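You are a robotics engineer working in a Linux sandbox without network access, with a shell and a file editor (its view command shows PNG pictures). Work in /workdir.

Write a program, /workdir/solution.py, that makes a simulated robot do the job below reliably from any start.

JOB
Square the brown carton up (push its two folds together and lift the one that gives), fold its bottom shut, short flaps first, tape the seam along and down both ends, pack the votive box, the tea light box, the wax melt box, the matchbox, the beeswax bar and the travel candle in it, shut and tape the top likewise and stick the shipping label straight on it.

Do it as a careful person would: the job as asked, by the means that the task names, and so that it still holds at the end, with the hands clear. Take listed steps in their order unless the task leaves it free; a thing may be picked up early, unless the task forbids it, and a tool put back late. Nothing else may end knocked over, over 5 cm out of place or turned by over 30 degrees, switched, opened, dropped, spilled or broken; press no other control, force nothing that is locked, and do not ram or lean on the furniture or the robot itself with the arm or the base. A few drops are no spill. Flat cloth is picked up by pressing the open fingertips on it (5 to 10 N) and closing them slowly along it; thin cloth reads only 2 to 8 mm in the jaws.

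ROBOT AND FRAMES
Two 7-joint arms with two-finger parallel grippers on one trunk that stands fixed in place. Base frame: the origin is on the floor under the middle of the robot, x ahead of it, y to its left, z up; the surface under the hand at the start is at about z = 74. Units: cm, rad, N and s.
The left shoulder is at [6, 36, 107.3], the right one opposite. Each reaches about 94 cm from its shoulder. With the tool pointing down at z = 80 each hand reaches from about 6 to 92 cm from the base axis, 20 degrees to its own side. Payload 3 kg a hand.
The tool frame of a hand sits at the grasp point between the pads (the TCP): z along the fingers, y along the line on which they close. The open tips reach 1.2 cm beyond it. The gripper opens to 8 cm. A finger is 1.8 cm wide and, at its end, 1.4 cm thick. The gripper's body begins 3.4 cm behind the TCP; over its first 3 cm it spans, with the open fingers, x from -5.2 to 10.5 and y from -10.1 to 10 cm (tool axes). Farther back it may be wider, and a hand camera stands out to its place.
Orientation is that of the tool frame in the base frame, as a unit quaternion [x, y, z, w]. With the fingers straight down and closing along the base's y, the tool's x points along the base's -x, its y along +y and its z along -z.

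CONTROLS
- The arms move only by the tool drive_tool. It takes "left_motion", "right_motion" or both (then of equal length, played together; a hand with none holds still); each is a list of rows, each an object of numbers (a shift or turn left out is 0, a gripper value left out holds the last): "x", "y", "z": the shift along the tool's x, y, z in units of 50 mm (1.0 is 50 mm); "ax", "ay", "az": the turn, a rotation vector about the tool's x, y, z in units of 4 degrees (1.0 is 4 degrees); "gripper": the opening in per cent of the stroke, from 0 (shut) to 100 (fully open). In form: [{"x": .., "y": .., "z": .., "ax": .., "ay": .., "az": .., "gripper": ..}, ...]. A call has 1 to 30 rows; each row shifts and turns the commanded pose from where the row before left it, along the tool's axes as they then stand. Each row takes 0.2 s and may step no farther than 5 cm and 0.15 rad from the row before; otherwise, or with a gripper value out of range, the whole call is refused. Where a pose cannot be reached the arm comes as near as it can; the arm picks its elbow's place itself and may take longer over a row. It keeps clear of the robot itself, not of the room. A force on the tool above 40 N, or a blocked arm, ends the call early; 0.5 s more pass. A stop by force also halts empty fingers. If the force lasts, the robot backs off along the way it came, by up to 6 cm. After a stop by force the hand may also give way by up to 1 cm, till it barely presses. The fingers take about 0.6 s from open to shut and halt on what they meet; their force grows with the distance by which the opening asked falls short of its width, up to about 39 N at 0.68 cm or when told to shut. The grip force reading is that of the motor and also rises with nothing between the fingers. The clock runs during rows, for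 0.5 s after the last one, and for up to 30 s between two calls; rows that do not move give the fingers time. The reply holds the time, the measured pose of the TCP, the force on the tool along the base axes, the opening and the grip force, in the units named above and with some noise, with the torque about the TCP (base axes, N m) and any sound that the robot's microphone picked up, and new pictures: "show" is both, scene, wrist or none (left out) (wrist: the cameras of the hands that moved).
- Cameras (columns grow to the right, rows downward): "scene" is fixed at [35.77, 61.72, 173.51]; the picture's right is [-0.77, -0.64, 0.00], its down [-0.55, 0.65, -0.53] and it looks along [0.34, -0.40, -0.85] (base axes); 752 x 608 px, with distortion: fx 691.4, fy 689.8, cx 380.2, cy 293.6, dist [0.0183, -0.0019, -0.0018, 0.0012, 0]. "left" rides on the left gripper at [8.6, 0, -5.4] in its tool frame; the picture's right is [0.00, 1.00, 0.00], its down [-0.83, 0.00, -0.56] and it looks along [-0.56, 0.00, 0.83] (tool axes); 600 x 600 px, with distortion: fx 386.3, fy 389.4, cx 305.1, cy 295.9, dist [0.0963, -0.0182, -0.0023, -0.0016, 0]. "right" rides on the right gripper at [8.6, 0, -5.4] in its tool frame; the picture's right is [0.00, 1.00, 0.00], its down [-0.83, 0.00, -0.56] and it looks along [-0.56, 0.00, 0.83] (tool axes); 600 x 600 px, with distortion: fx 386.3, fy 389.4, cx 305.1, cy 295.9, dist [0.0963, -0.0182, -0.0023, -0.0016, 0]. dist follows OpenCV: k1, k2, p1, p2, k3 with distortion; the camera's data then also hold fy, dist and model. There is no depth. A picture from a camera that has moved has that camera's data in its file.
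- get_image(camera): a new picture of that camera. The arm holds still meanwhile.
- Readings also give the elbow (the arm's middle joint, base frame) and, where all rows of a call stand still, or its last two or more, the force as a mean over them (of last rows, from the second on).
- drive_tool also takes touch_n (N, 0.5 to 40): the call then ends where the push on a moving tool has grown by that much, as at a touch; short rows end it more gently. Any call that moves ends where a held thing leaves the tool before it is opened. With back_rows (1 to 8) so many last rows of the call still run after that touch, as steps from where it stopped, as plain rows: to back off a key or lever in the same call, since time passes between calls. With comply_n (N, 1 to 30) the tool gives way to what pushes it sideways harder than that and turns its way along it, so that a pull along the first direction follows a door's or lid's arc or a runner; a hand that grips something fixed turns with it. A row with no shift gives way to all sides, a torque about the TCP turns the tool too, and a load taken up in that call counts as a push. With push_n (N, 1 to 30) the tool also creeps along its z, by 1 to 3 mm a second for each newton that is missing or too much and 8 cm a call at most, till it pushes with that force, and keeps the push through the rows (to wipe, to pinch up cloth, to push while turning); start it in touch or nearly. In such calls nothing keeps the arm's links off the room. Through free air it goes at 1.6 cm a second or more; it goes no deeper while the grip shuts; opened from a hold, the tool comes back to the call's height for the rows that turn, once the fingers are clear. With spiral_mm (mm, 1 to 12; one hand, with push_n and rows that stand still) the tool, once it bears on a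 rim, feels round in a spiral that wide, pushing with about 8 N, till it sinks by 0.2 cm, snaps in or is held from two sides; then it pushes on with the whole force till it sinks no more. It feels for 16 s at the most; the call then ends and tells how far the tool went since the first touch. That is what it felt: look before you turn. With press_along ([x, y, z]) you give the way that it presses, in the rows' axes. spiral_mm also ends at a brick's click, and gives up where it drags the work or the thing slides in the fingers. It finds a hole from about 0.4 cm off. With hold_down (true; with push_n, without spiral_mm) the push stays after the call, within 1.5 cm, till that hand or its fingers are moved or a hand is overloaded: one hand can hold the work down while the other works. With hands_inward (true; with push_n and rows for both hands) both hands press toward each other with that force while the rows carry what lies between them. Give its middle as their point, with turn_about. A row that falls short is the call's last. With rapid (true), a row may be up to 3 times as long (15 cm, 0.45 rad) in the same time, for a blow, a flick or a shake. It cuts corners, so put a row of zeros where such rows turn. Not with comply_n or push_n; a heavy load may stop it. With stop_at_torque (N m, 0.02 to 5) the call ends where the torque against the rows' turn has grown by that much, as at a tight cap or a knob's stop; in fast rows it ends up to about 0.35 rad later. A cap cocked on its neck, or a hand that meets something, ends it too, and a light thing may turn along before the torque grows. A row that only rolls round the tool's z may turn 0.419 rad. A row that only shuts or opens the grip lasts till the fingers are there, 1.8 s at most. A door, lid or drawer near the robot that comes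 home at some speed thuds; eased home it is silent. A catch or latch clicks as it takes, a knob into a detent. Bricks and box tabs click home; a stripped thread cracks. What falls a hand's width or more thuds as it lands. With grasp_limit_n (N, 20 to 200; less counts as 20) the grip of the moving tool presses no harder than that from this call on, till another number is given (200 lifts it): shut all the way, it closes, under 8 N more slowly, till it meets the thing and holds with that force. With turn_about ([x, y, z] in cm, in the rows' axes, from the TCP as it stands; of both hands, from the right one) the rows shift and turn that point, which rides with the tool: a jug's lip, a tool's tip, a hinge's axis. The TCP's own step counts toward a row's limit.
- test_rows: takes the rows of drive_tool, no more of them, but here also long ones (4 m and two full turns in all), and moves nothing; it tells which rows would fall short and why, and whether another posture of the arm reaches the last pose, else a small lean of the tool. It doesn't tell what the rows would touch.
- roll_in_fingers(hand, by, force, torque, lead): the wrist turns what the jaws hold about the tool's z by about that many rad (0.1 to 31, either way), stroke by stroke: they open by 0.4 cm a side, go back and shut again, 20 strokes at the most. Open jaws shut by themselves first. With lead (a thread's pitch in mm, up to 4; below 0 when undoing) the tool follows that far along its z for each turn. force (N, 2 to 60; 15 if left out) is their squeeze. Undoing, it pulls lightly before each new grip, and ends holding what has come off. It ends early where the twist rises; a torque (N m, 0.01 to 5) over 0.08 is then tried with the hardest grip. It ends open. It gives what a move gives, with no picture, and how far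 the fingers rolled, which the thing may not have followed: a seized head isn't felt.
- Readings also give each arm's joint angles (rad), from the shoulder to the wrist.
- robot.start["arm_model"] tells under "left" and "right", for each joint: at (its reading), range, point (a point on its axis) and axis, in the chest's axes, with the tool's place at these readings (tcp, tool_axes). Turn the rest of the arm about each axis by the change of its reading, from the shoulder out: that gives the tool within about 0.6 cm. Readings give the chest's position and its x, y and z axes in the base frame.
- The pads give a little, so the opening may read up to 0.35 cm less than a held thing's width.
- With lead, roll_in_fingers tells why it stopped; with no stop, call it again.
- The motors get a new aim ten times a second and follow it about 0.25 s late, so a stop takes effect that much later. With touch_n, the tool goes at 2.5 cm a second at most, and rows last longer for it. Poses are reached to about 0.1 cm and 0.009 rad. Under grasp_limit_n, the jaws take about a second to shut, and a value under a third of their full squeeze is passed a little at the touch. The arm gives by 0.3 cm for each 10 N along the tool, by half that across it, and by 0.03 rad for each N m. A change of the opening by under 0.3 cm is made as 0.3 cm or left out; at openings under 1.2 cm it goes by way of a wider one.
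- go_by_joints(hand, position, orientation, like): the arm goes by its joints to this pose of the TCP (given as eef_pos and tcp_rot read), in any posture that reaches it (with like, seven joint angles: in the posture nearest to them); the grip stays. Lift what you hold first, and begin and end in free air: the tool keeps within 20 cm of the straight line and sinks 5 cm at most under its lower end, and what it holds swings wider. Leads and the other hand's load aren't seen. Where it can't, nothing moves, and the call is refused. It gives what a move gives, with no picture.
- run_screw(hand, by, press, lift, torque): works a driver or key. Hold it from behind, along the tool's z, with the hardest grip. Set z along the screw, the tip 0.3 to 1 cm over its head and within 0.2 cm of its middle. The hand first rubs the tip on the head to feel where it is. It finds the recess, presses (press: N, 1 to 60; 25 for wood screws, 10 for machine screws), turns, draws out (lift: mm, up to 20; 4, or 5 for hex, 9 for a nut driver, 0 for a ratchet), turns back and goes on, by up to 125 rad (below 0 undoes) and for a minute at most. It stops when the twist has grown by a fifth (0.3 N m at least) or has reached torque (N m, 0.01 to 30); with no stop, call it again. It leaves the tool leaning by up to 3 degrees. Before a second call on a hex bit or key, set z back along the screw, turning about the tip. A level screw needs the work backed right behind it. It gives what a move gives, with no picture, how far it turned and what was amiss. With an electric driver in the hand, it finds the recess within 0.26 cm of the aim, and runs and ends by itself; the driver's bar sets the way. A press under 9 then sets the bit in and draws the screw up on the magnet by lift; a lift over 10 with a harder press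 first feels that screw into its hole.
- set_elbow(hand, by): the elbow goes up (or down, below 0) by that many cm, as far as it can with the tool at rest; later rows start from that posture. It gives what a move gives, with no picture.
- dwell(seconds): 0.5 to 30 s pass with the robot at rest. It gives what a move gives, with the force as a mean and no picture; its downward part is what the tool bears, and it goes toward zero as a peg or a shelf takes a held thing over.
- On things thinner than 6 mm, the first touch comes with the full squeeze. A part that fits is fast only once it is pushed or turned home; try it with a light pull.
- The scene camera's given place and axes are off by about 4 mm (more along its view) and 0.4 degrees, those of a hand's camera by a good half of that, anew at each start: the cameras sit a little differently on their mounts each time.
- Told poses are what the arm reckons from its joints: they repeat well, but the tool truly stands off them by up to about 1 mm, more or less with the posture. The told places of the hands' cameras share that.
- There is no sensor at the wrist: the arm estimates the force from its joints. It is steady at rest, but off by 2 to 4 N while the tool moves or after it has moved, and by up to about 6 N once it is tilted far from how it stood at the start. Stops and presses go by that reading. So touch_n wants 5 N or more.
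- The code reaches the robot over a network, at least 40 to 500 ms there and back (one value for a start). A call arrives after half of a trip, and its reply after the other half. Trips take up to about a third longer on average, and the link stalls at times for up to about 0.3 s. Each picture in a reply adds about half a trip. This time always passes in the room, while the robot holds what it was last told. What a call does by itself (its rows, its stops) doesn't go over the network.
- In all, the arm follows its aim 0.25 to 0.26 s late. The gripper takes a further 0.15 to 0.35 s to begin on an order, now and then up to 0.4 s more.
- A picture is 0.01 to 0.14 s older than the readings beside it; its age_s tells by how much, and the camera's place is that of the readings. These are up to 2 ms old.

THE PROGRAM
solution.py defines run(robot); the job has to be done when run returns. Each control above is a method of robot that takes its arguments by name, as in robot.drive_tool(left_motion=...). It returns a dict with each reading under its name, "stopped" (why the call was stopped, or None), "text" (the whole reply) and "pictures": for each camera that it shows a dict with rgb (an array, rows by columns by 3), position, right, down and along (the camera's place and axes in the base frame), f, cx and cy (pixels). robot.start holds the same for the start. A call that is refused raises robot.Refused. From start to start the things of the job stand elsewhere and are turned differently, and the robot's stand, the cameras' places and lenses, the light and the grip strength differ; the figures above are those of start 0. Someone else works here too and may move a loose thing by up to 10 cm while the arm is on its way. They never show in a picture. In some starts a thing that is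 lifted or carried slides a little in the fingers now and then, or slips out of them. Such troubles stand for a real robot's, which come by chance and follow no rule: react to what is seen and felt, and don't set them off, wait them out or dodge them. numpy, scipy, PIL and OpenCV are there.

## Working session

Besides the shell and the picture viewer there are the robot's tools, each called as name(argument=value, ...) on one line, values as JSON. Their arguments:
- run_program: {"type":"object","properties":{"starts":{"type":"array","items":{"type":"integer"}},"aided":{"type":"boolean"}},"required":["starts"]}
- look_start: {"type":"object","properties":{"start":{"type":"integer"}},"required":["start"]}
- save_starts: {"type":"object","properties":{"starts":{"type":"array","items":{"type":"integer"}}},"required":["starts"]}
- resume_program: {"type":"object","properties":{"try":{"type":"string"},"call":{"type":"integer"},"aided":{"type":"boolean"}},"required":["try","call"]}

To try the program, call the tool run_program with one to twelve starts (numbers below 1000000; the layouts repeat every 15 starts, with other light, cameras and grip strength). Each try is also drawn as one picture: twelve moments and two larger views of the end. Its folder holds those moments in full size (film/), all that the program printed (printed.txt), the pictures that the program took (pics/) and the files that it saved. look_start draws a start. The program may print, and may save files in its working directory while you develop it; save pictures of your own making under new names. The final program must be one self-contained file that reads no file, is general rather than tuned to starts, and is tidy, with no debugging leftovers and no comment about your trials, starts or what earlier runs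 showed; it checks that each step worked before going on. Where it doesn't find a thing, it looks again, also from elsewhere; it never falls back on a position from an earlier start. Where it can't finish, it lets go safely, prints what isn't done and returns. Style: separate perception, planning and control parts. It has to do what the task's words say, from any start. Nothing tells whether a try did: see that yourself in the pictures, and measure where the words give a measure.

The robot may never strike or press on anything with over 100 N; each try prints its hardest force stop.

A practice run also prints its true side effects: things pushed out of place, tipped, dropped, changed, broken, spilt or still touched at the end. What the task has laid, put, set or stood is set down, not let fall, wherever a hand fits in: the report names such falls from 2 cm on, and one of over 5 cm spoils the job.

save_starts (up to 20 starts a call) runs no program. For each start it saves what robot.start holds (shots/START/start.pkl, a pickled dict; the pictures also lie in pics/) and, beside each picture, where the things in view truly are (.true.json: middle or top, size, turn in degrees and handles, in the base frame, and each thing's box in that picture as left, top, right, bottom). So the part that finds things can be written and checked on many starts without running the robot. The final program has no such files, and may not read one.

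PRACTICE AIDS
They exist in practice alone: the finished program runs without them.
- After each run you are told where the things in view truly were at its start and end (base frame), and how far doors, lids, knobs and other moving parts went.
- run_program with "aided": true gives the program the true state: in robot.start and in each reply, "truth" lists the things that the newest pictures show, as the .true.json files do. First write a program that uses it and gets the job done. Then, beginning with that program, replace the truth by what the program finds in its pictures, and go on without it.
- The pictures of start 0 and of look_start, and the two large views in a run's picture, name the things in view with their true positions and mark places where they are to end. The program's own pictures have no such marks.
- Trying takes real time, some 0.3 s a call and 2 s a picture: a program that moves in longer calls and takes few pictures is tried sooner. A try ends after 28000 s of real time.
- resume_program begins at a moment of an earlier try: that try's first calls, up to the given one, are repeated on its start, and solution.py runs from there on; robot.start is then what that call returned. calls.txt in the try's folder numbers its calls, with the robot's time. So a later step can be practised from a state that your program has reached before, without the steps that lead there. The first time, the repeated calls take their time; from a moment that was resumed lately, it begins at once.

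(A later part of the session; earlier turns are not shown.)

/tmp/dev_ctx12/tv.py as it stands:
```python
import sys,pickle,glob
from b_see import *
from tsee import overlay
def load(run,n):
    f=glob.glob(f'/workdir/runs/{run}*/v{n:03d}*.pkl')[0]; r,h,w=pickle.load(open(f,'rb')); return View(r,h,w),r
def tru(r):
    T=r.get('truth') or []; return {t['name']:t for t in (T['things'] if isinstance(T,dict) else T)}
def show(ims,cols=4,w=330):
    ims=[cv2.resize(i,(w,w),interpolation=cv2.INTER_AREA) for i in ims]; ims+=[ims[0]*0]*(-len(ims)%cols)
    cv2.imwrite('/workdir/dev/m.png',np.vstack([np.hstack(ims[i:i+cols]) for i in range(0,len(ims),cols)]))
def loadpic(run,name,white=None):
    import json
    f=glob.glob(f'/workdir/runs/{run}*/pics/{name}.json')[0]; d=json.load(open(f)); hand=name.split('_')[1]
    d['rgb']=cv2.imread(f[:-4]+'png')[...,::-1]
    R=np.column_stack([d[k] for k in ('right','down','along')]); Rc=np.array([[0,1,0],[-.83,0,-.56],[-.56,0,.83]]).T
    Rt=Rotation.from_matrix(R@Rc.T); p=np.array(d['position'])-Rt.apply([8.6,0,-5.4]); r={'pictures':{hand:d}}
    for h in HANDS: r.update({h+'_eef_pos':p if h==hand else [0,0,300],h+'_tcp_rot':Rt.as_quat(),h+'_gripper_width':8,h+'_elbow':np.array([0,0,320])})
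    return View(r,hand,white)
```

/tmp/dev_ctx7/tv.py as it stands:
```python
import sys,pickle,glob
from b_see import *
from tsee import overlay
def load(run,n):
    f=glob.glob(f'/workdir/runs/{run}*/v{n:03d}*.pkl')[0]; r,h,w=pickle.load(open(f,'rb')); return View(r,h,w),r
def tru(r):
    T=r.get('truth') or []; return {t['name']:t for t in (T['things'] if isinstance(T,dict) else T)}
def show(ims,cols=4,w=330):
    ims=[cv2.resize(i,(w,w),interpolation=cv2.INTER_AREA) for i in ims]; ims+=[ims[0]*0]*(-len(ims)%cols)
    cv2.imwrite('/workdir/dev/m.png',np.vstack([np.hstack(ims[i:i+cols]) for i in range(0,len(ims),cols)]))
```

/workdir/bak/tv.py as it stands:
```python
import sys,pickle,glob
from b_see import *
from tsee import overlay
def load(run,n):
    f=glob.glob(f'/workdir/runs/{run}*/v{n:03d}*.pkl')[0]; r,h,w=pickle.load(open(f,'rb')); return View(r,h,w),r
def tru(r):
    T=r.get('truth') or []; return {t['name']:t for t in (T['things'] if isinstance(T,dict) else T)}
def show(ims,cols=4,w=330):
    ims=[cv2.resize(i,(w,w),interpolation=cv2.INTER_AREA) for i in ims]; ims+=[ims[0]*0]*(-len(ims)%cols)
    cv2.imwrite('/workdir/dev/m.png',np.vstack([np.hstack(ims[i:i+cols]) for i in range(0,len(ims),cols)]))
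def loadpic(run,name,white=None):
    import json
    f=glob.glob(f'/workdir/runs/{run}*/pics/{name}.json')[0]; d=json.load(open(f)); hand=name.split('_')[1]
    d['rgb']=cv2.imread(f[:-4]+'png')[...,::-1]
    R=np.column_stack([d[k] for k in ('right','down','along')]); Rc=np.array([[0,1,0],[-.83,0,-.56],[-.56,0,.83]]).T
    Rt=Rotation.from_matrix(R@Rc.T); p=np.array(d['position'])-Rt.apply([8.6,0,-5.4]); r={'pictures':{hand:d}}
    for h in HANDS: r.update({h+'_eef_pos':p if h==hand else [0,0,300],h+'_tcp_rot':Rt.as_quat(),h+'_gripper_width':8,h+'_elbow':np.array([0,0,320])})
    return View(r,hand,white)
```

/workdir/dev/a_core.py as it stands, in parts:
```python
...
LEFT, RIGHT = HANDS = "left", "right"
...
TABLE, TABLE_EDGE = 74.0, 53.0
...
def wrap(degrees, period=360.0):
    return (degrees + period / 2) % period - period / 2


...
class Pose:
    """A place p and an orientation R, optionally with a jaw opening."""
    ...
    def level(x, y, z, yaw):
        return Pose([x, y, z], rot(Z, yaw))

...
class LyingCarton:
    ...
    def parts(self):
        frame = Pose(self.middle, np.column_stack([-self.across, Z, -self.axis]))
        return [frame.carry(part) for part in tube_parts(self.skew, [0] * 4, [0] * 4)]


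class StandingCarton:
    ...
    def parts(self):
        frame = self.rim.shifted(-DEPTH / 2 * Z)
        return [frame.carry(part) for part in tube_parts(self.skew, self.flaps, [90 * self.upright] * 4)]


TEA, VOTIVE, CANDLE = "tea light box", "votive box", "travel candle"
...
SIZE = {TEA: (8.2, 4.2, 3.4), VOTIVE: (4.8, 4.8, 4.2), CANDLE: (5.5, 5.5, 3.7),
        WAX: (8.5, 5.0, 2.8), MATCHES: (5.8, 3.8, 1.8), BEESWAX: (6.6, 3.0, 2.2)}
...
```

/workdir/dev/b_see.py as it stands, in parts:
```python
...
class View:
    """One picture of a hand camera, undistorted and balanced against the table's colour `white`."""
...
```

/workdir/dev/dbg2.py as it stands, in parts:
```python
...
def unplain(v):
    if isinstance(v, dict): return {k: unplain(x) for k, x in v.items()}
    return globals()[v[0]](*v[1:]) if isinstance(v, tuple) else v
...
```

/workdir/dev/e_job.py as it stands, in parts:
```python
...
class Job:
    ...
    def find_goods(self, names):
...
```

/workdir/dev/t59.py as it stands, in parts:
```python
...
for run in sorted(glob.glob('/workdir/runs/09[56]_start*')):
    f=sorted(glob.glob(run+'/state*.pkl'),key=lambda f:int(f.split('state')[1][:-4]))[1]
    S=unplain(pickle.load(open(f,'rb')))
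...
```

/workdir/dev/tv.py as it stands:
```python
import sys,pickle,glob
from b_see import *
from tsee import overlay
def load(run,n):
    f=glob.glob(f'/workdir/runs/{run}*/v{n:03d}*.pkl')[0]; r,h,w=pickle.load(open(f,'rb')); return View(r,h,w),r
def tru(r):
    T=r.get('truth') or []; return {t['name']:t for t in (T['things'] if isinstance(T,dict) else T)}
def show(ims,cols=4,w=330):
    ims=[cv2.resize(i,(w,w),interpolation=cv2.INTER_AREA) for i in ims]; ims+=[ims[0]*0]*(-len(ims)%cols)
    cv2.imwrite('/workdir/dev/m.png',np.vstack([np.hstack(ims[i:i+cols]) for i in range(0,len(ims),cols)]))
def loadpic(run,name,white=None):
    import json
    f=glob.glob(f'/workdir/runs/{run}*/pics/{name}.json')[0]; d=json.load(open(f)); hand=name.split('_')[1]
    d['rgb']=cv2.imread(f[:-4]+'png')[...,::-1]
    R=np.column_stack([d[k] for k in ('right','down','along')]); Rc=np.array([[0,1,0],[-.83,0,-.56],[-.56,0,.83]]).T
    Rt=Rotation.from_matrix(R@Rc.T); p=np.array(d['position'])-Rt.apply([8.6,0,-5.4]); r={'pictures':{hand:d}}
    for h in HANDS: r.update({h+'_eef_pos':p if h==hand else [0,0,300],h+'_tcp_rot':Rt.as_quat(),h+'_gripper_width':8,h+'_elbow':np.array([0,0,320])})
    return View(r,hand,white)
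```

```bash
cd /workdir/dev; cat > t_near.py <<'EOF'
from tv import *
from dbg2 import unplain
import re,time
for d in [x for r in sys.argv[1:] for x in sorted(glob.glob(f'/workdir/runs/{r}*'))]:
    fs=sorted(glob.glob(d+'/v*.pkl')); ns=[(int(f[-8:-5]),f[-5]) for f in fs]
    st={int(re.search(r'state(\d+)',f).group(1)):f for f in glob.glob(d+'/state*.pkl')}
    what={n:pickle.load(open(f.replace('state','what'),'rb')) for n,f in st.items()}
    end=min([n for n in what if what[n].startswith('pack')]+[260 if what else 70]); T={}; out=[]; t0=time.time(); nv=0
    for i,(n,h) in enumerate(ns[:-1]):
        if n>end: break
        r,h,w=pickle.load(open(fs[i],'rb')); now=tru(r)
        T.update({k:v for k,v in now.items() if k in SIZE})
        if h!=LEFT or ns[i+1][1]!='r' or ns[i+1][0]-n<2 or ns[i+1][0]-n>5 or r['pictures'][h]['position'][2]<111: continue
        later=[m for m in sorted(st) if m>=n+1]; c=unplain(pickle.load(open(st[later[0]],'rb')))['carton'] if later else None
        stage=what[max(m for m in what if m<=n)] if any(m<=n for m in what) else ''
        covers=c.parts() if isinstance(c,StandingCarton) and stage.startswith(('shut','put','turn')) else []
        known={k:Pose.level(*v['centre'][:2],TABLE,v['yaw']) for k,v in T.items()}
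        found=find_goods(View(r,h,w),list(SIZE),covers,known,SIZE); nv+=1
        s=''
        for k,p in found.items():
            e=np.linalg.norm(p.p[:2]-known[k].p[:2]) if k in known else 99; a=0 if k==CANDLE or k not in known else abs(wrap(p.yaw-known[k].yaw,90))
            s+=k[0:2] if e<0.9 and a<10 else f'[{k[:3]} {p.p[0]:.0f},{p.p[1]:.0f} e{e:.1f} a{a:.0f}]'
        near=[k[:2] for k,p in known.items() if k not in found and p.p[1]<36 and p.p[0]<80]
        out.append(f'{n}:{s}'+(f"(-{''.join(near)})" if near else ''))
    print(d[14:],' '.join(out),f'{(time.time()-t0)/max(nv,1):.1f}s',flush=True)
EOF
(./rp t_near.py 098 > tow0.txt 2>&1 &); ./rp t_near.py 103_start1 100 099; sleep 5; cat tow0.txt
```

```text
103_start1 13:ma 22:ma 37:ma 53:ma 70:ma 0.2s
100_start89 78:ma(-vo) 87:ma(-vo) 110:ma(-vo) 135:ma(-vo) 141:ma(-vo) 156:ma(-vo) 161:ma(-vo) 174:ma(-vo) 253:ma(-vo) 260:ma(-vo) 0.2s
100_start90 13:bema(-vo) 35:(-voma) 60:(-voma) 66:(-voma) 82:(-voma) 87:(-voma) 99:(-voma) 178:(-voma) 185:mabe(-vo) 190:(-voma) 211:(-voma) 0.2s
100_start91 14:ma 24:ma 46:(-ma) 70:(-ma) 76:(-ma) 92:(-ma) 97:(-ma) 110:(-ma) 188:(-ma) 194:(-ma) 199:(-ma) 220:(-ma) 0.2s
100_start92 14:bete 23:bete 45:(-be) 70:(-be) 76:(-be) 92:(-be) 97:(-be) 109:(-be) 200:bete 205:(-be) 225:(-be) 0.3s
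100_start93 31:(-vote) 41:te(-vo) 63:(-vote) 87:te(-vo) 93:(-vote) 109:te(-vo) 116:te(-vo) 128:te(-vo) 207:te[mat 90,-31 e72.3 a27](-vo) 213:te(-vo) 218:te(-vo) 238:te(-vo) 0.2s
100_start94 34:bewa 43:wa 66:(-wa) 90:(-wa) 96:(-wa) 111:wabe 116:wabe 128:wabe 216:be(-wa) 221:wabe[mat 82,-35 e87.4 a33] 241:wabe[mat 83,-36 e88.1 a32] 0.3s
099_start0 14:mabe(-vo) 37:(-voma) 61:(-voma) 67:(-voma) 0.2s
099_start1 13:ma 22:ma 44:(-ma) 68:(-ma) 0.3s
099_start10 14:[mat 90,14 e0.9 a1] 23:te[mat 90,14 e0.9 a1] 47:[mat 89,14 e1.0 a1] 0.3s
099_start11 14:(-vobe) 23:vo(-be) 45:(-vobe) 70:(-vobe) 0.3s
099_start2 15:bete 25:bete 47:(-be) 0.3s
099_start3 14:be(-vote) 24:bete(-vo) 47:be(-vote) 0.5s
099_start4 15:bewama 25:wa 47:(-wa) 0.3s
099_start5 14:mabe(-vo) 23:bevo(-ma) 45:(-voma) 70:be(-voma) 0.3s
099_start6 15:mavo 24:vomawa 46:ma 0.3s
099_start7 16:trwa(-voma) 25:watr(-voma) 47:(-vowama) 0.4s
099_start8 14:bevo 23:be(-vo) 46:be(-vo) 0.4s
099_start9 14:be(-vo) 37:be(-vo) 62:be(-vo) 68:be(-vo) 0.3s
098_start77 15:bete 25:be 47:(-be) 71:(-be) 77:(-be) 93:(-be) 98:(-be) 111:(-be) 192:(-be) 199:bete 204:(-be) 224:(-be) 0.2s
098_start78 33:(-vote) 42:te(-vo) 64:(-vote) 89:te(-vo) 95:(-vote) 112:te(-vo) 119:te(-vo) 131:te(-vo) 210:te(-vo) 217:te(-vo) 222:te(-vo) 242:te[mat 90,-32 e74.0 a36](-vo) 0.1s
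098_start79 32:bewa 41:wa 63:(-wa) 89:(-wa) 95:(-wa) 110:wabe 115:bewa 128:bewa 208:bewa 214:be(-wa) 219:bewa 240:wabe[mat 82,-37 e89.3 a32] 0.2s
098_start80 35:ma(-vo) 45:voma 67:(-voma) 91:(-voma) 97:(-voma) 112:(-voma) 117:(-voma) 129:(-voma) 224:(-voma) 0.2s
098_start81 49:vo 59:vowa 81: 106:vo 112: 129: 134: 147: 224: 230: 235: 256: 0.2s
098_start82 56:(-voma) 65:(-voma) 87:(-voma) 112:[tea 77,-47 e96.3 a28](-voma) 118:(-voma) 135:(-voma) 140:(-voma) 152:be(-voma) 232:(-voma) 239:bevo(-ma) 244:(-voma) 0.3s
098_start83 35:voma 45:(-vo) 68:(-vo) 95:(-vo) 100:vo 116:voma 121:voma 134:voma 213:voma 219:mavote 224:voma 244:voma 0.3s
098_start84 31:(-vo) 53:(-vo) 78:(-vo) 84:(-vo) 101:(-vo) 106:(-vo) 118:(-vo) 196:(-vo) 202:(-vo) 207:(-vo) 227:(-vo) 0.2s
098_start85 53: 62:te 84: 109: 115: 131: 138: 150: 229: 235: 240: 0.2s
098_start86 14:(-vobe) 23:(-vobe) 46:(-vobe) 71:(-vobe) 77:(-vobe) 93:(-vobe) 98:(-vobe) 111:(-vobe) 193:(-vobe) 199:betr(-vo) 204:(-vobe) 225:(-vobe) 0.3s
098_start87 54: 64: 87: 111: 117: 132: 137: 149: 230: 239: 0.2s
098_start88 34:wa 57:wa 81:wa 87:wa 103:wa 108:wa 120:wa 198:wa 205:wa 210:wa 231:wa 0.2s
```

```bash
cd /workdir/dev; cat > t_.py <<'EOF'
from tv import *
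ims=[]
for run,ns in (('103_start2',(167,185,187)),('103_start3',(160,166,186)),('103_start5',(161,163,183)),('103_start7',(168,186,188))):
    for n in ns:
        fs=sorted(glob.glob(f'/workdir/runs/{run}/v*.pkl'),key=lambda f:abs(int(f[-8:-5])-n)); r,h,w=pickle.load(open(fs[0],'rb'))
        ims.append(np.ascontiguousarray(r['pictures'][h]['rgb'][...,::-1])); t=tru(r).get('red tape gun')
        if t: print(run,fs[0][-8:],{k:t[k] for k in t if k not in ('name','box')})
show(ims,6,300)
EOF
./rp t_.py | cut -c1-330
```

```text
103_start2 185r.pkl {'centre': [81.4, 14.4, 78.9], 'size': [30.7, 12.5, 5.8], 'yaw': -110.0, 'tilt': 90, 'foot_top_z': [67.6, 90.3], 'handles': [[84.6, 23.2, 77.2]]}
103_start2 187l.pkl {'centre': [81.4, 14.4, 78.9], 'size': [30.7, 12.5, 5.8], 'yaw': -110.0, 'tilt': 90, 'foot_top_z': [67.6, 90.3], 'handles': [[84.6, 23.2, 77.2]]}
103_start3 186l.pkl {'centre': [85.5, -4.1, 78.9], 'size': [30.7, 12.5, 5.8], 'yaw': -98.0, 'tilt': 90, 'foot_top_z': [67.6, 90.3], 'handles': [[86.8, 5.1, 77.2]]}
103_start5 183l.pkl {'centre': [87.3, 5.8, 78.9], 'size': [30.7, 12.5, 5.8], 'yaw': -86.0, 'tilt': 90, 'foot_top_z': [67.6, 90.3], 'handles': [[86.7, 15.1, 77.2]]}
```

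View /workdir/dev/m.png

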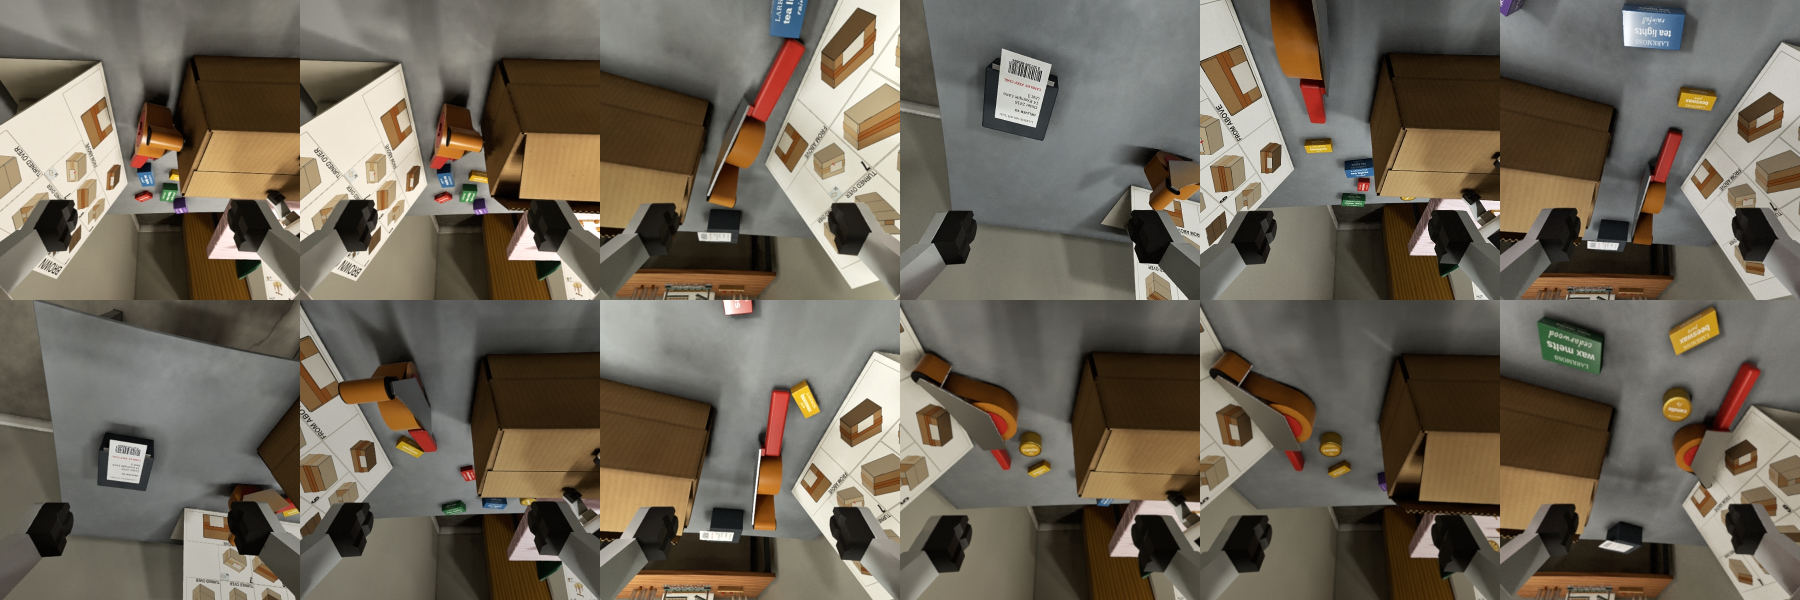

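```bash
cd /workdir/dev; wc -l *.py | tail -40; cat e_job.py | sed -n 1,420p
```

```text
    14 moves.py
    46 p_.py
    38 stats.py
    13 stats2.py
   493 steps.py
   135 steps_old.py
   493 steps_v2.py
    17 sum.py
   135 t.py
   140 t2.py
    14 t3.py
     7 t48.py
    14 t59.py
     8 t64.py
    12 t73.py
    12 t77.py
     8 t_.py
    30 t_goods.py
     5 t_m.py
    25 t_near.py
    26 t_packed.py
    16 t_tail.py
    30 t_tow.py
    31 t_tow2.py
    32 t_tow3.py
    45 tplan.py
    29 tsee.py
    18 tv.py
    18 unused.py
    22 x_astray.py
    25 x_crease.py
    22 x_crease2.py
    21 x_drop.py
    21 x_drop2.py
    40 x_drop3.py
    16 x_label.py
    13 x_press.py
    18 x_roller.py
    20 x_wall.py
  7915 total
from d_control import *  #D
from b_see import *  #D


# ======================================================================================================================
# The job: look, plan, act, and check each step
# ======================================================================================================================

GOODS_LOOKS = [((56, 44, 120), (72, 44)), ((58, 22, 116), (78, 22)), ((58, 62, 116), (76, 60)),
               ((70, 46, 114), (78, 36)), ((44, 36, 114), (62, 36)), ((58, 12, 118), (72, -4))]
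CARTON_LOOKS = [((54, 14, 122), (72, 7)), ((52, 28, 120), (70, 18)), ((58, 6, 118), (74, -4))]
TOOL_LOOKS = [((56, -26, 120), (74, -26)), ((60, -42, 114), (78, -38)), ((58, -12, 116), (76, -18)), ((48, -34, 114), (68, -30))]
LOOKS_BEHIND = {RIGHT: ((78, -18, 108), (80, 10)), LEFT: ((78, 38, 108), (82, 14))}
# Where the cameras go, ahead of a known carton and to its side, when it stands free and when the left hand is on it.
FREE_LOOKS, HELD_LOOKS = ((-20, 22), (-24, 19), (-8, 28)), ((-4, 30), (4, 28), (-10, 32))


class Job:
    """What is known of the table, and the steps that change it."""

    def __init__(self, robot):
        self.arms = Arms(robot)
        self.white, self.goods, self.packed, self.carton_views, self.doubts = {}, {}, [], [], []
        self.carton = self.gun = self.gun_place = self.gun_seat = self.gun_slid = self.feeder = self.station = self.table_end = None
        self.held = self.load = self.put_back = None
        self.carton_disturbed = self.gun_astray = False

    # Looking ----------------------------------------------------------------------------------------------------------

    def view(self, hand):
        reply = self.arms.picture(hand)
        view = View(reply, hand, self.white.get(hand))
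        self.white[hand] = view.white
        keep(reply, hand, view)  #D
        return view

    def look(self, hand, eye, target):
        self.arms.rise(106, [hand])
        self.arms.jump(hand, eye_pose(eye, (*target, TABLE)[:3]))
        return self.view(hand)

    def park(self, hand):
        self.arms.rise(106, [hand])
        self.arms.jump(hand, PARK[hand])

    def gun_parts(self):
        return [self.gun.carry(part) for part in GUN_PARTS] if self.gun else []

    def loose_parts(self):
        return self.gun_parts() + [pose.carry(good_shape(name)) for name, pose in self.goods.items()]

    def held_parts(self):
        return [self.arms.pose(LEFT).carry(self.load)] if self.held else []

    def lookalikes(self):
        """What has a colour like that of card, or hides it."""
        return self.gun_parts()[1:2] + self.held_parts() + [pose.carry(good_shape(name)) for name, pose in self.goods.items() if name in (CANDLE, BEESWAX)]

    def note_goods(self, view, aside=()):
        """Update the places of the goods that this view shows, and give their names. One in another's place is mistaken for it."""
        names = [name for name in SLOTS if name not in self.packed and name != self.held]
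        found = find_goods(view, names, self.gun_parts() + self.carton_cover() + self.held_parts(), self.goods, aside)
        unseen = [pose for name, pose in self.goods.items() if name not in found]
        found = {name: pose for name, pose in found.items() if all(np.linalg.norm(pose.p - other.p) > 2.8 for other in unseen)}
        self.goods.update(found)
        return set(found)

    def carton_cover(self):
        return self.carton.parts() if isinstance(self.carton, StandingCarton) else []

    def find_goods(self, names):
        missing = set(names)
        for eye, target in GOODS_LOOKS:
            missing -= self.note_goods(self.look(LEFT, eye, target))
            if not missing:
                return
        for name in missing:
            self.goods.pop(name, None)
        raise Failed(f"the {' and the '.join(sorted(missing))} cannot be found")

    def find_gun(self, hands=HANDS):
        for hand, look in [(RIGHT, look) for look in TOOL_LOOKS] + [(hand, LOOKS_BEHIND[hand]) for hand in LOOKS_BEHIND if hand in hands]:
            gun, quality = fit_gun(self.look(hand, *look), self.gun, self.carton_cover())
            cmp_flat("red tape gun", gun, quality)  #D
            if hand == LEFT:
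                self.park(LEFT)
            if quality > 0.55:
                self.gun = gun
                return
        raise OutOfReach("the tape gun cannot be found")

    def find_label(self):
        for eye, target in TOOL_LOOKS:
            label, quality = fit_label(self.look(RIGHT, eye, target))
            cmp_flat("shipping label", label, quality)  #D
            if quality > 0.8:
                return label
        raise Failed("the label cannot be found")

    def find_carton(self, guess, offsets=FREE_LOOKS, hands=HANDS):
        """Fit the carton to views from both sides, and from other places if it does not fit."""
        standing = isinstance(guess, StandingCarton)
        middle = guess.rim.p if standing else guess.middle
        for x, y in offsets:
            eyes = {hand: (max(middle[0] + x, 40), np.clip(middle[1], 0, 16) + SIDE[hand] * y, max(middle[2] + 23, 112)) for hand in hands}
            views = [self.look(hand, eye, middle - 3 * Z) for hand, eye in eyes.items()]
            carton, quality = (fit_standing_carton(views, guess, self.lookalikes()) if standing
                               else fit_lying_carton(views, guess, self.lookalikes()))
            cmp_carton(carton, quality, views)  #D
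            if quality > 0.5 and carton.values[0] > TABLE_EDGE:
                self.carton, self.carton_disturbed, self.carton_views = carton, False, views
                return carton
        raise Failed("the carton is not where or as it should be")

    def confirm_carton(self, hands=HANDS):
        """From just above the carton: has anybody moved it since it was looked at?"""
        share = agreement([self.view(hand) for hand in hands], self.carton.parts(), self.lookalikes())
        if share < 0.8: say(f"confirm {share:.2f}")  #D
        if share < 0.2:
            raise Failed("the carton has moved")

    # Trying again -----------------------------------------------------------------------------------------------------

    def let_go(self, hands=HANDS):
        """Put back what is held, and take the hands clear."""
        arms, put_back, self.put_back = self.arms, self.put_back, None
        for hand in hands:
            arms.forget_aim(hand)
        try:
            if put_back:
                put_back()
        except Failed as why:
            print(f"Could not put it back: {why}")
            failed(self)  #D
        self.held = None
        for hand in hands:
            if arms.aim[hand].p[2] < 105:
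                arms.set_jaw(hand, min(arms.jaw(hand) + 1.5, 8))
                arms.follow({hand: [arms.aim[hand].backed(4)]}, step=1)
        with contextlib.suppress(Stopped):
            arms.rise(108, hands)

    def persist(self, step, *arguments, tries=3, hands=HANDS):
        """Do a step that begins by looking and ends by checking, anew where it fails."""
        for _ in range(tries - 1):
            try:
                return step(*arguments)
            except Failed as why:
                if isinstance(why, OutOfReach) and hands != HANDS:
                    raise
                print(f"Trying again: {why}")
                failed(self)  #D
                self.let_go(hands)
        return step(*arguments)

    # The goods --------------------------------------------------------------------------------------------------------

    def free_level(self):
        """The height above which nothing on the left half of the table is in the way."""
        return max(np.vstack(self.carton.parts())[:, 2].max(), TABLE + SIZE[VOTIVE][2]) + 2.5

    def check_goods(self, *needed):
        """From close by: are the goods where they were seen?"""
        before = dict(self.goods)
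        seen = self.note_goods(self.view(LEFT), set(SLOTS) - set(needed))
        for name in needed: cmp_flat(name, self.goods[name] if name in seen else None, 0)  #D
        if set(needed) - seen or any(np.linalg.norm(self.goods[n].p - before[n].p) > 2.2 for n in seen & set(before)):
            raise Failed("the goods are not where they were seen")

    def pick(self, name, grip):
        """Hover over the good, look at it once more, and take it."""
        arms, good = self.arms, self.goods[name]
        hover = within_reach(LEFT, (good * grip).backed(8).opened(8), 0.5)
        high = within_reach(LEFT, hover.at_height(max(hover.p[2], self.free_level() + 4, 90)), 2)
        arms.rise(high.p[2], [LEFT])
        arms.swing({LEFT: [high, hover]})
        self.check_goods(name)
        turn = 0 if name == CANDLE else wrap(self.goods[name].yaw - good.yaw, 90 if name == VOTIVE else 180)
        self.goods[name] = Pose.level(*self.goods[name].p, good.yaw + turn)
        grasp = self.goods[name] * grip
        self.held, self.load, self.put_back = name, grip.local(good_shape(name)), lambda: self.drop_off(grasp.opened(None))
        grasp_good(arms, name, grasp)

    def carry(self, goal):
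        self.arms.travel({LEFT: carrying_way(self.arms.aim[LEFT], goal, self.load, self.free_level())}, step=3, turn=6)

    def drop_off(self, grasp):
        """Take the good that is in the fingers back to where it stood."""
        if holds(self.arms, self.held):
            if np.linalg.norm((self.arms.aim[LEFT].p - grasp.p)[:2]) > 4:
                self.carry(grasp)
            set_down(self.arms, self.held, grasp)

    def move_good(self, name, grip, place):
        self.pick(name, grip)
        goal = (place * grip).opened(None)
        self.carry(goal)
        self.check_goods()
        set_down(self.arms, name, goal)
        self.held, self.put_back, self.goods[name] = None, None, place
        self.arms.move(LEFT, within_reach(LEFT, self.arms.aim[LEFT].backed(6), 0), step=1.5)

    def packing_obstacles(self):
        return cloud(self.carton_cover() or StandingCarton(True, *self.station.p[:2], 0, 90, 0, -58, 0, -58).parts())

    def plan_fetch(self, awkward):
        """The move of one good that brings those named nearer to being ready for packing."""
        present, reserved = cloud(self.carton.parts() + self.gun_parts()), self.packing_obstacles()
        if not self.carton_cover():
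            brace = [brace_pose(self.carton).carry(box(*corners)) for corners in hand_boxes(0)[:3]]
            reserved = np.vstack([reserved, cloud(self.carton.shifted(4 * self.carton.across).parts() + brace)])
        return plan_fetch(awkward, self.goods, present, reserved, self.table_end)

    def lay_out_goods(self):
        """While the carton is still flat, fetch the goods that the hand could not get at once it stands."""
        for _ in range(8):
            hidden = hidden_goods(self.goods, self.packing_obstacles())
            fetch = hidden and self.plan_fetch(hidden)
            if not fetch:
                return
            try:
                self.move_good(*fetch)
            except Failed as why:
                print(f"Trying again: {why}")
                failed(self)  #D
                self.let_go()
            self.find_goods(SLOTS)

    def make_room(self, carton, lane):
        """Fetch the goods away that stand where the left hand is to brace the carton."""
        for name in list(self.goods):
            fetch = brace_room(carton, lane, goods_cloud({name: self.goods[name]})) < 0.1 and self.plan_fetch([name])
            if fetch:
                say(f"room {name}")  #D
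                self.move_good(*fetch)
                self.park(LEFT)

    def ready_grip(self, name):
        """The grip that takes the good for packing, once it or its neighbours have been moved to allow one."""
        for _ in range(5):
            self.find_goods([name])
            merit, grip = packing_grip(name, self.goods[name], np.vstack([self.packing_obstacles(), goods_cloud(self.goods, name)]))
            if merit > 0:
                return grip
            fetch = self.plan_fetch([name])
            if not fetch:
                break
            self.move_good(*fetch)
        raise Failed(f"there is no way to take the {name}")

    def pack_good(self, name):
        arms = self.arms
        if self.carton_disturbed:
            self.find_carton(self.carton)
            self.park(RIGHT)
        self.pick(name, self.ready_grip(name))
        goal = (slot_pose(self.carton, name) * grip_on(name, *SLOTS[name][2:])).opened(None)
        try:
            self.carry(goal)
            self.confirm_carton([LEFT])
            set_down(arms, name, goal, feel=name != TEA)
        except Failed as why:
            failed(self)  #D
            arms.forget_aim(LEFT)
            self.carton_disturbed, lost = True, "left the tool" in str(why) or not holds(arms, name)
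            if not lost or np.linalg.norm((arms.aim[LEFT].p - goal.p)[:2]) > 20:
                raise
            print(f"The {name} has slipped out over the carton: {why}")
            arms.set_jaw(LEFT, 6)
        self.held, self.put_back = None, None
        arms.shift(LEFT, 3.7 * Z, step=1)
        if name == TEA and arms.aim[LEFT].p[2] < self.carton.rim.p[2]:
            self.carton_disturbed = True
            push_aside(arms, self.carton.floor)
        arms.rise(101, [LEFT])
        self.check_packed(name)

    def check_packed(self, name):
        """From above the carton: is the good in its place, or at least no longer on the table?"""
        del self.goods[name]
        if not shows_good(self.view(LEFT), name, slot_pose(self.carton, name)):
            say(f"UNSEEN {name}")  #D
            if any(name in self.note_goods(self.look(LEFT, *look)) for look in GOODS_LOOKS):
                raise Failed(f"the {name} has not got into the carton")
            self.doubts.append(f"the {name} does not show at its place in the carton")
        see_packed(self, name)  #D
        self.packed.append(name)

    def pack(self):
        self.persist(self.flare)
        self.park(RIGHT)
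        for name in SLOTS:
            self.persist(self.pack_good, name, tries=6)

    # The carton -------------------------------------------------------------------------------------------------------

    def survey(self):
        self.find_gun()
        self.gun_place, self.feeder = self.gun, self.find_label().carry(FEEDER)
        self.park(RIGHT)
        self.table_end = find_table_end(self.look(LEFT, *GOODS_LOOKS[0]))
        self.find_goods(SLOTS)
        self.table_end = max(self.table_end, *(good.p[1] + 3 for good in self.goods.values()))
        say(f"end {self.table_end:.1f}")  #D
        for eye, target in CARTON_LOOKS:
            view = self.look(LEFT, eye, target)
            guess = find_flat_carton(view)
            carton, quality = fit_lying_carton([view], guess, self.lookalikes(), flat=True) if guess else (None, 0.0)
            cmp_carton(carton, quality, [view]) if guess else None  #D
            if quality > 0.6:
                self.carton, self.station = carton, plan_station(self.gun, cloud(self.gun_parts()))
                return
        raise Failed("the carton cannot be found")

    def open_up(self):
        carton = self.find_carton(self.carton)
        for _ in range(2):
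            if carton.skew < 6 and plan_lane(carton, cloud(self.loose_parts()))[1] < 0.7:
                by = plan_drag(carton, cloud(self.loose_parts()))
                say(f"drag {by[:2]}")  #D
                drag_flat_carton(self.arms, carton, by)
                carton = self.find_carton(carton.shifted(by))
        if carton.skew < 25:
            lane = plan_lane(carton, cloud(self.loose_parts()))[2]
            by = plan_opening_shift(carton, lane, cloud(self.loose_parts()))
            self.make_room(carton.shifted(by, 35), lane)
            self.arms.swing({hand: [pose.shifted(22 * Z), pose.shifted(12 * Z)] for hand, pose in fold_fingers(carton, lane).items()})
            self.confirm_carton()
            open_folds(self.arms, carton, fold_fingers(carton, lane), by)
            if self.find_carton(carton.shifted(by, 38)).skew < 25:
                raise Failed("the carton did not open")

    def square(self):
        if self.carton.skew < 25:
            self.persist(self.open_up)
        elif self.find_carton(self.carton).skew < 25:
            raise Failed("the carton has fallen flat")
        if self.carton.skew < 70:
            lane = plan_creasing_lane(self.carton, cloud(self.loose_parts()))
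            self.make_room(self.carton, lane)
            set_creases(self.arms, self.carton, lane, self.confirm_carton)
            if self.find_carton(self.carton.shifted(0, 83)).skew < 70:
                raise Failed("the carton does not stay square")

    def stand(self):
        if isinstance(self.carton, LyingCarton):
            carton, self.station = self.find_carton(self.carton), plan_station(self.gun, cloud(self.loose_parts()))
            self.park(LEFT)
            stand_up(self.arms, carton, self.station, self.confirm_carton)
            self.carton = StandingCarton(False, *self.station.p[:2], 0, carton.skew, 0, 0, 0, 0)
        self.find_carton(self.carton)

    def shut(self):
        """Shut the upper end, which the left hand then holds down."""
        carton = self.find_carton(self.carton)
        long = carton.flaps[[LEFT_FLAP, RIGHT_FLAP]]
        if min(long) > 72:
            return hold_seam(self.arms, carton.top)
        if max(long) < 20:
            fold_short_flaps(self.arms, carton, self.confirm_carton)
            carton = self.find_carton(carton.with_flaps(78, long.mean()))
            if min(carton.flaps[[FAR_FLAP, NEAR_FLAP]]) < 45:
                raise Failed("a short flap did not stay down")
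        shut_long_flaps(self.arms, carton, self.confirm_carton)
        carton = self.find_carton(carton.with_flaps(90, 90), HELD_LOOKS, [RIGHT])
        if min(carton.flaps[[LEFT_FLAP, RIGHT_FLAP]]) < 70:
            raise Failed("a long flap is not shut")

    def refit_gun(self, view):
        gun, quality = fit_gun(view, self.gun, self.carton_cover())
        cmp_flat("red tape gun", gun, quality)  #D
        if quality < 0.5 or gun.apart(self.gun) > 2.5:
            raise Failed("the tape gun is not where it was seen")
        self.gun = gun

    def slide_gun_home(self, obstacles, hands):
        """Slide the gun toward its place, as far as the right hand can or else the left."""
        for hand in hands[::-1]:
            x, y, _ = self.gun.p
            if hand == LEFT:
                self.park(RIGHT)
            if SIDE[hand] * (self.carton.rim.p[1] - y) < 14:
                eye = (min(x, 77), max(y + 22, 34) if hand == LEFT else min(y - 22, -18), 108)
                self.refit_gun(self.look(hand, eye, self.gun.p))
            way, pinched = sliding_way(hand, self.gun, self.gun_place, obstacles)
            say(f"stray {hand[0]} {self.gun.p[0]:.0f},{self.gun.p[1]:.0f},{self.gun.yaw:.0f} n{len(way)}{'p' * pinched}")  #D
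            if way:
                slide_gun(self.arms, hand, way, pinched)
                self.gun = way[-1] * way[0].inverse() * self.gun
                if hand == LEFT:
                    self.park(LEFT)
                return
        raise OutOfReach("the tape gun lies out of reach")

    def tidy_gun(self, leeway=4, hands=HANDS):
        """See to it that the gun lies at its place, or within `leeway` of it and ready to be taken."""
        busy = [] if LEFT in hands else [self.arms.pose(LEFT).carry(box(*corners)) for corners in hand_boxes(8)]
        obstacles = np.vstack([cloud([*self.carton.parts(), self.feeder, BACK_OF_TABLE, *busy]), goods_cloud(self.goods)])
        self.gun_astray = True
        for _ in range(7):
            self.find_gun(hands)
            off = self.gun.apart(self.gun_place)
            if off < 3 or off < leeway and judge_grip(gun_grasp(self.gun).opened(6), obstacles, RIGHT) > 0:
                self.gun_astray = False
                return
            self.slide_gun_home(obstacles, hands)
        raise Failed("the tape gun does not get back to its place")

    def pick_gun(self):
        self.tidy_gun(9, [RIGHT])
        grasp = gun_grasp(self.gun).opened(8)
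        self.arms.swing({RIGHT: [grasp.shifted(28 * Z), grasp.shifted(13 * Z)]})
        self.refit_gun(self.view(RIGHT))
        take_gun(self.arms, gun_grasp(self.gun).opened(6))
        self.gun_seat = fit_gun_seat(self.view(RIGHT), self.arms.pose(RIGHT))[0]
        self.gun_slid, self.put_back = np.zeros(4), self.put_gun_back

    def gun_slide(self):
        """How far the gun has slid and turned in the fingers since it was taken. Turned far, its handle covers the lens."""
        if self.arms.jaw(RIGHT) < 1.5:
```

```bash
cd /workdir/dev; sed -n 420,700p e_job.py
```

```text
        if self.arms.jaw(RIGHT) < 1.5:
            raise Failed("the gun has slipped out of the fingers")
        seat, quality = fit_gun_seat(self.view(RIGHT), self.arms.pose(RIGHT), self.gun_seat)
        self.gun_slid = seat - self.gun_seat if quality > 0.7 else np.r_[self.gun_slid[:3], -25]
        if abs(self.gun_slid[0]) > 0.5 or abs(self.gun_slid[3]) > 2: say(f"slide{self.gun_slid[0]:.1f},{self.gun_slid[3]:.0f}q{quality:.1f}")  #D
        return self.gun_slid

    def put_gun_back(self):
        return_gun(self.arms, self.gun_place, gun_grip(self.gun_slide()), self.carton.top)
        lay_gun_down(self.arms, gun_grasp(self.gun_place, gun_grip(self.gun_slide() * [1, 1, 1, 0])))
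        self.gun, self.put_back = self.gun_place, None

    def start_tape(self):
        """Bring the gun to the far wall, held about as it was taken, and tape up that wall."""
        if self.carton_disturbed:
            self.carton = self.find_carton(self.carton, HELD_LOOKS, [RIGHT]).with_flaps(90, 90)
        self.pick_gun()
        renew_hold(self.arms)
        self.carton_disturbed, taping = True, Taping(self.arms, self.carton.top)
        taping.approach()
        taping.allow_for(self.gun_slide())
        taping.up_far_wall()
        return taping

    def shut_and_tape(self):
        """Gives whether the strip is in one piece and runs down both ends."""
        if self.gun_astray:
            self.find_carton(self.carton)
            self.park(LEFT)
            self.tidy_gun(9)
        self.shut()
        whole = self.persist(self.start_tape, tries=5, hands=[RIGHT]).finish()
        try:
            self.put_gun_back()
        except Failed as why:
            print(f"Trying again: {why}")
            failed(self)  #D
            self.let_go([RIGHT])
        self.arms.shift(LEFT, 4 * Z, step=1)
        carton = self.find_carton(self.carton)
        if min(carton.flaps[[LEFT_FLAP, RIGHT_FLAP]]) < 72 or not seam_taped(self.carton_views, carton.top):
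            raise Failed("the tape does not hold the flaps")
        self.arms.swing({LEFT: [beyond_far_wall(carton.top)]})
        views = [*self.carton_views, self.view(LEFT)]
        self.park(LEFT)
        say(f"whole{whole:d} tails{[int(tail_taped(views, carton.top, end)) for end in (1, -1)]}")  #D
        return whole and all(tail_taped(views, carton.top, end) for end in (1, -1))

    def seal(self):
        for _ in range(3):
            if self.persist(self.shut_and_tape, tries=4):
                return
            print("The strip has torn on the way, or does not show on both end walls.")
        self.doubts.append(f"the tape on the {'top' if self.carton.upright else 'bottom'} may be torn or too short")

    def turn_upright(self):
        if not self.carton.upright:
            self.station = plan_station(self.gun, cloud(self.loose_parts()))
            turn_over(self.arms, self.find_carton(self.carton), self.station, self.confirm_carton)
            self.carton = StandingCarton(True, *self.station.p[:2], 0, 90, 0, 0, 0, 0)
        carton = self.find_carton(self.carton)
        if seam_taped(self.carton_views, carton.top):
            self.carton = StandingCarton(False, *carton.values[:4], 90, 90, 90, 90)
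            raise Failed("the carton still stands bottom up")

    def flare(self):
        carton = self.find_carton(self.carton)
        flare_long_flaps(self.arms, carton, self.confirm_carton)
        if max(self.find_carton(carton.with_flaps(0, -58)).flaps[[LEFT_FLAP, RIGHT_FLAP]]) > -40:
            raise Failed("the long flaps do not stay out of the way")

    def pick_label(self, place):
        arms, label = self.arms, self.find_label()
        pinch = label_pinch(label)
        hover = pinch.shifted(17 * Z - 8 * label.R[:, 0])
        for posture in LABEL_POSTURES:
            arms.jump(RIGHT, hover, posture)
            if arms.reaches(RIGHT, [pinch.shifted(-5 * label.R[:, 0]), pinch, hover, laying_pose(place, 58), laying_pose(place, 14)]):
                break
        seen, quality = fit_label(self.view(RIGHT))
        cmp_flat("shipping label", seen, quality)  #D
        if quality < 0.6 or seen.apart(label) > 2.5:
            raise Failed("the label is not where it was seen")
        take_label(arms, between(label, seen, 0.5))

    def put_label_on(self):
        arms, top = self.arms, self.find_carton(self.carton).top
        place = top * LABEL_PLACE
        arms.swing({LEFT: [Pose(top.at(0, 14, 16), tool_axes(-Z, top.R[:, 1]), 8)]})
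        hold_left_flap(arms, top)
        self.pick_label(place)
        renew_hold(arms)
        self.view(RIGHT)  #D
        for lowest, shift in ((14, 0), (12, 0.6), (11.5, -0.3)):
            stick_label(arms, place.shifted(shift * top.R[:, 1]), lowest)
            stuck, quality = fit_label(self.view(RIGHT), place.p[2])
            if quality > 0.5 and stuck.apart(place) < 6:
                break
            print("Trying again: the label has stayed on the finger")
        else:
            raise Failed("the label does not come off the finger")
        smooth_label(arms, between(place, stuck, 0.5))
        arms.shift(LEFT, 4 * Z, step=1)
        self.park(LEFT)

    def check_label(self):
        place = self.find_carton(self.carton).top * LABEL_PLACE
        for eye in (place.at(-14, -8, 28), place.at(-6, -16, 28), place.at(-18, 2, 30)):
            stuck, quality = fit_label(self.look(RIGHT, eye, place.p), place.p[2])
            cmp_flat("shipping label", stuck, quality); say(f"label off {place.local(stuck.p).round(1)} {stuck.yaw - place.yaw:.1f}" if stuck else "")  #D
            if quality > 0.6 and stuck.apart(place) < 3:
                return
        raise Failed("the label does not lie straight on the carton")


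def run(robot):
    job = Job(robot)
    steps = [("find the things", job.survey, 2),
             ("lay the goods out", job.lay_out_goods, 2),
             ("square the carton up", job.square, 3),
             ("stand it bottom up", job.stand, 3),
             ("shut and tape the bottom", job.seal, 1),
             ("put the tape gun aside", job.tidy_gun, 3),
             ("turn the carton over", job.turn_upright, 3),
             ("pack the goods", job.pack, 1),
             ("shut and tape the top", job.seal, 1),
             ("stick the label on", job.put_label_on, 3),
             ("get the label straight", job.check_label, 1),
             ("put the tape gun back", job.tidy_gun, 3)]
    steps = restore(job, steps)  #D
    for done, (what, step, tries) in enumerate(steps):
        if stage(job, what): return  #D
        try:
            job.persist(step, tries=tries)
        except Failed as why:
            failed(job)  #D
            print(f"Stopped: {why}. Not done: {'; '.join(what for what, _, _ in steps[done:])}.")
            job.let_go()
            return
    job.park(RIGHT)
    print(f"The carton is shut and labelled, but {'; '.join(job.doubts)}." if job.doubts else "The carton is packed, taped and labelled.")
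```

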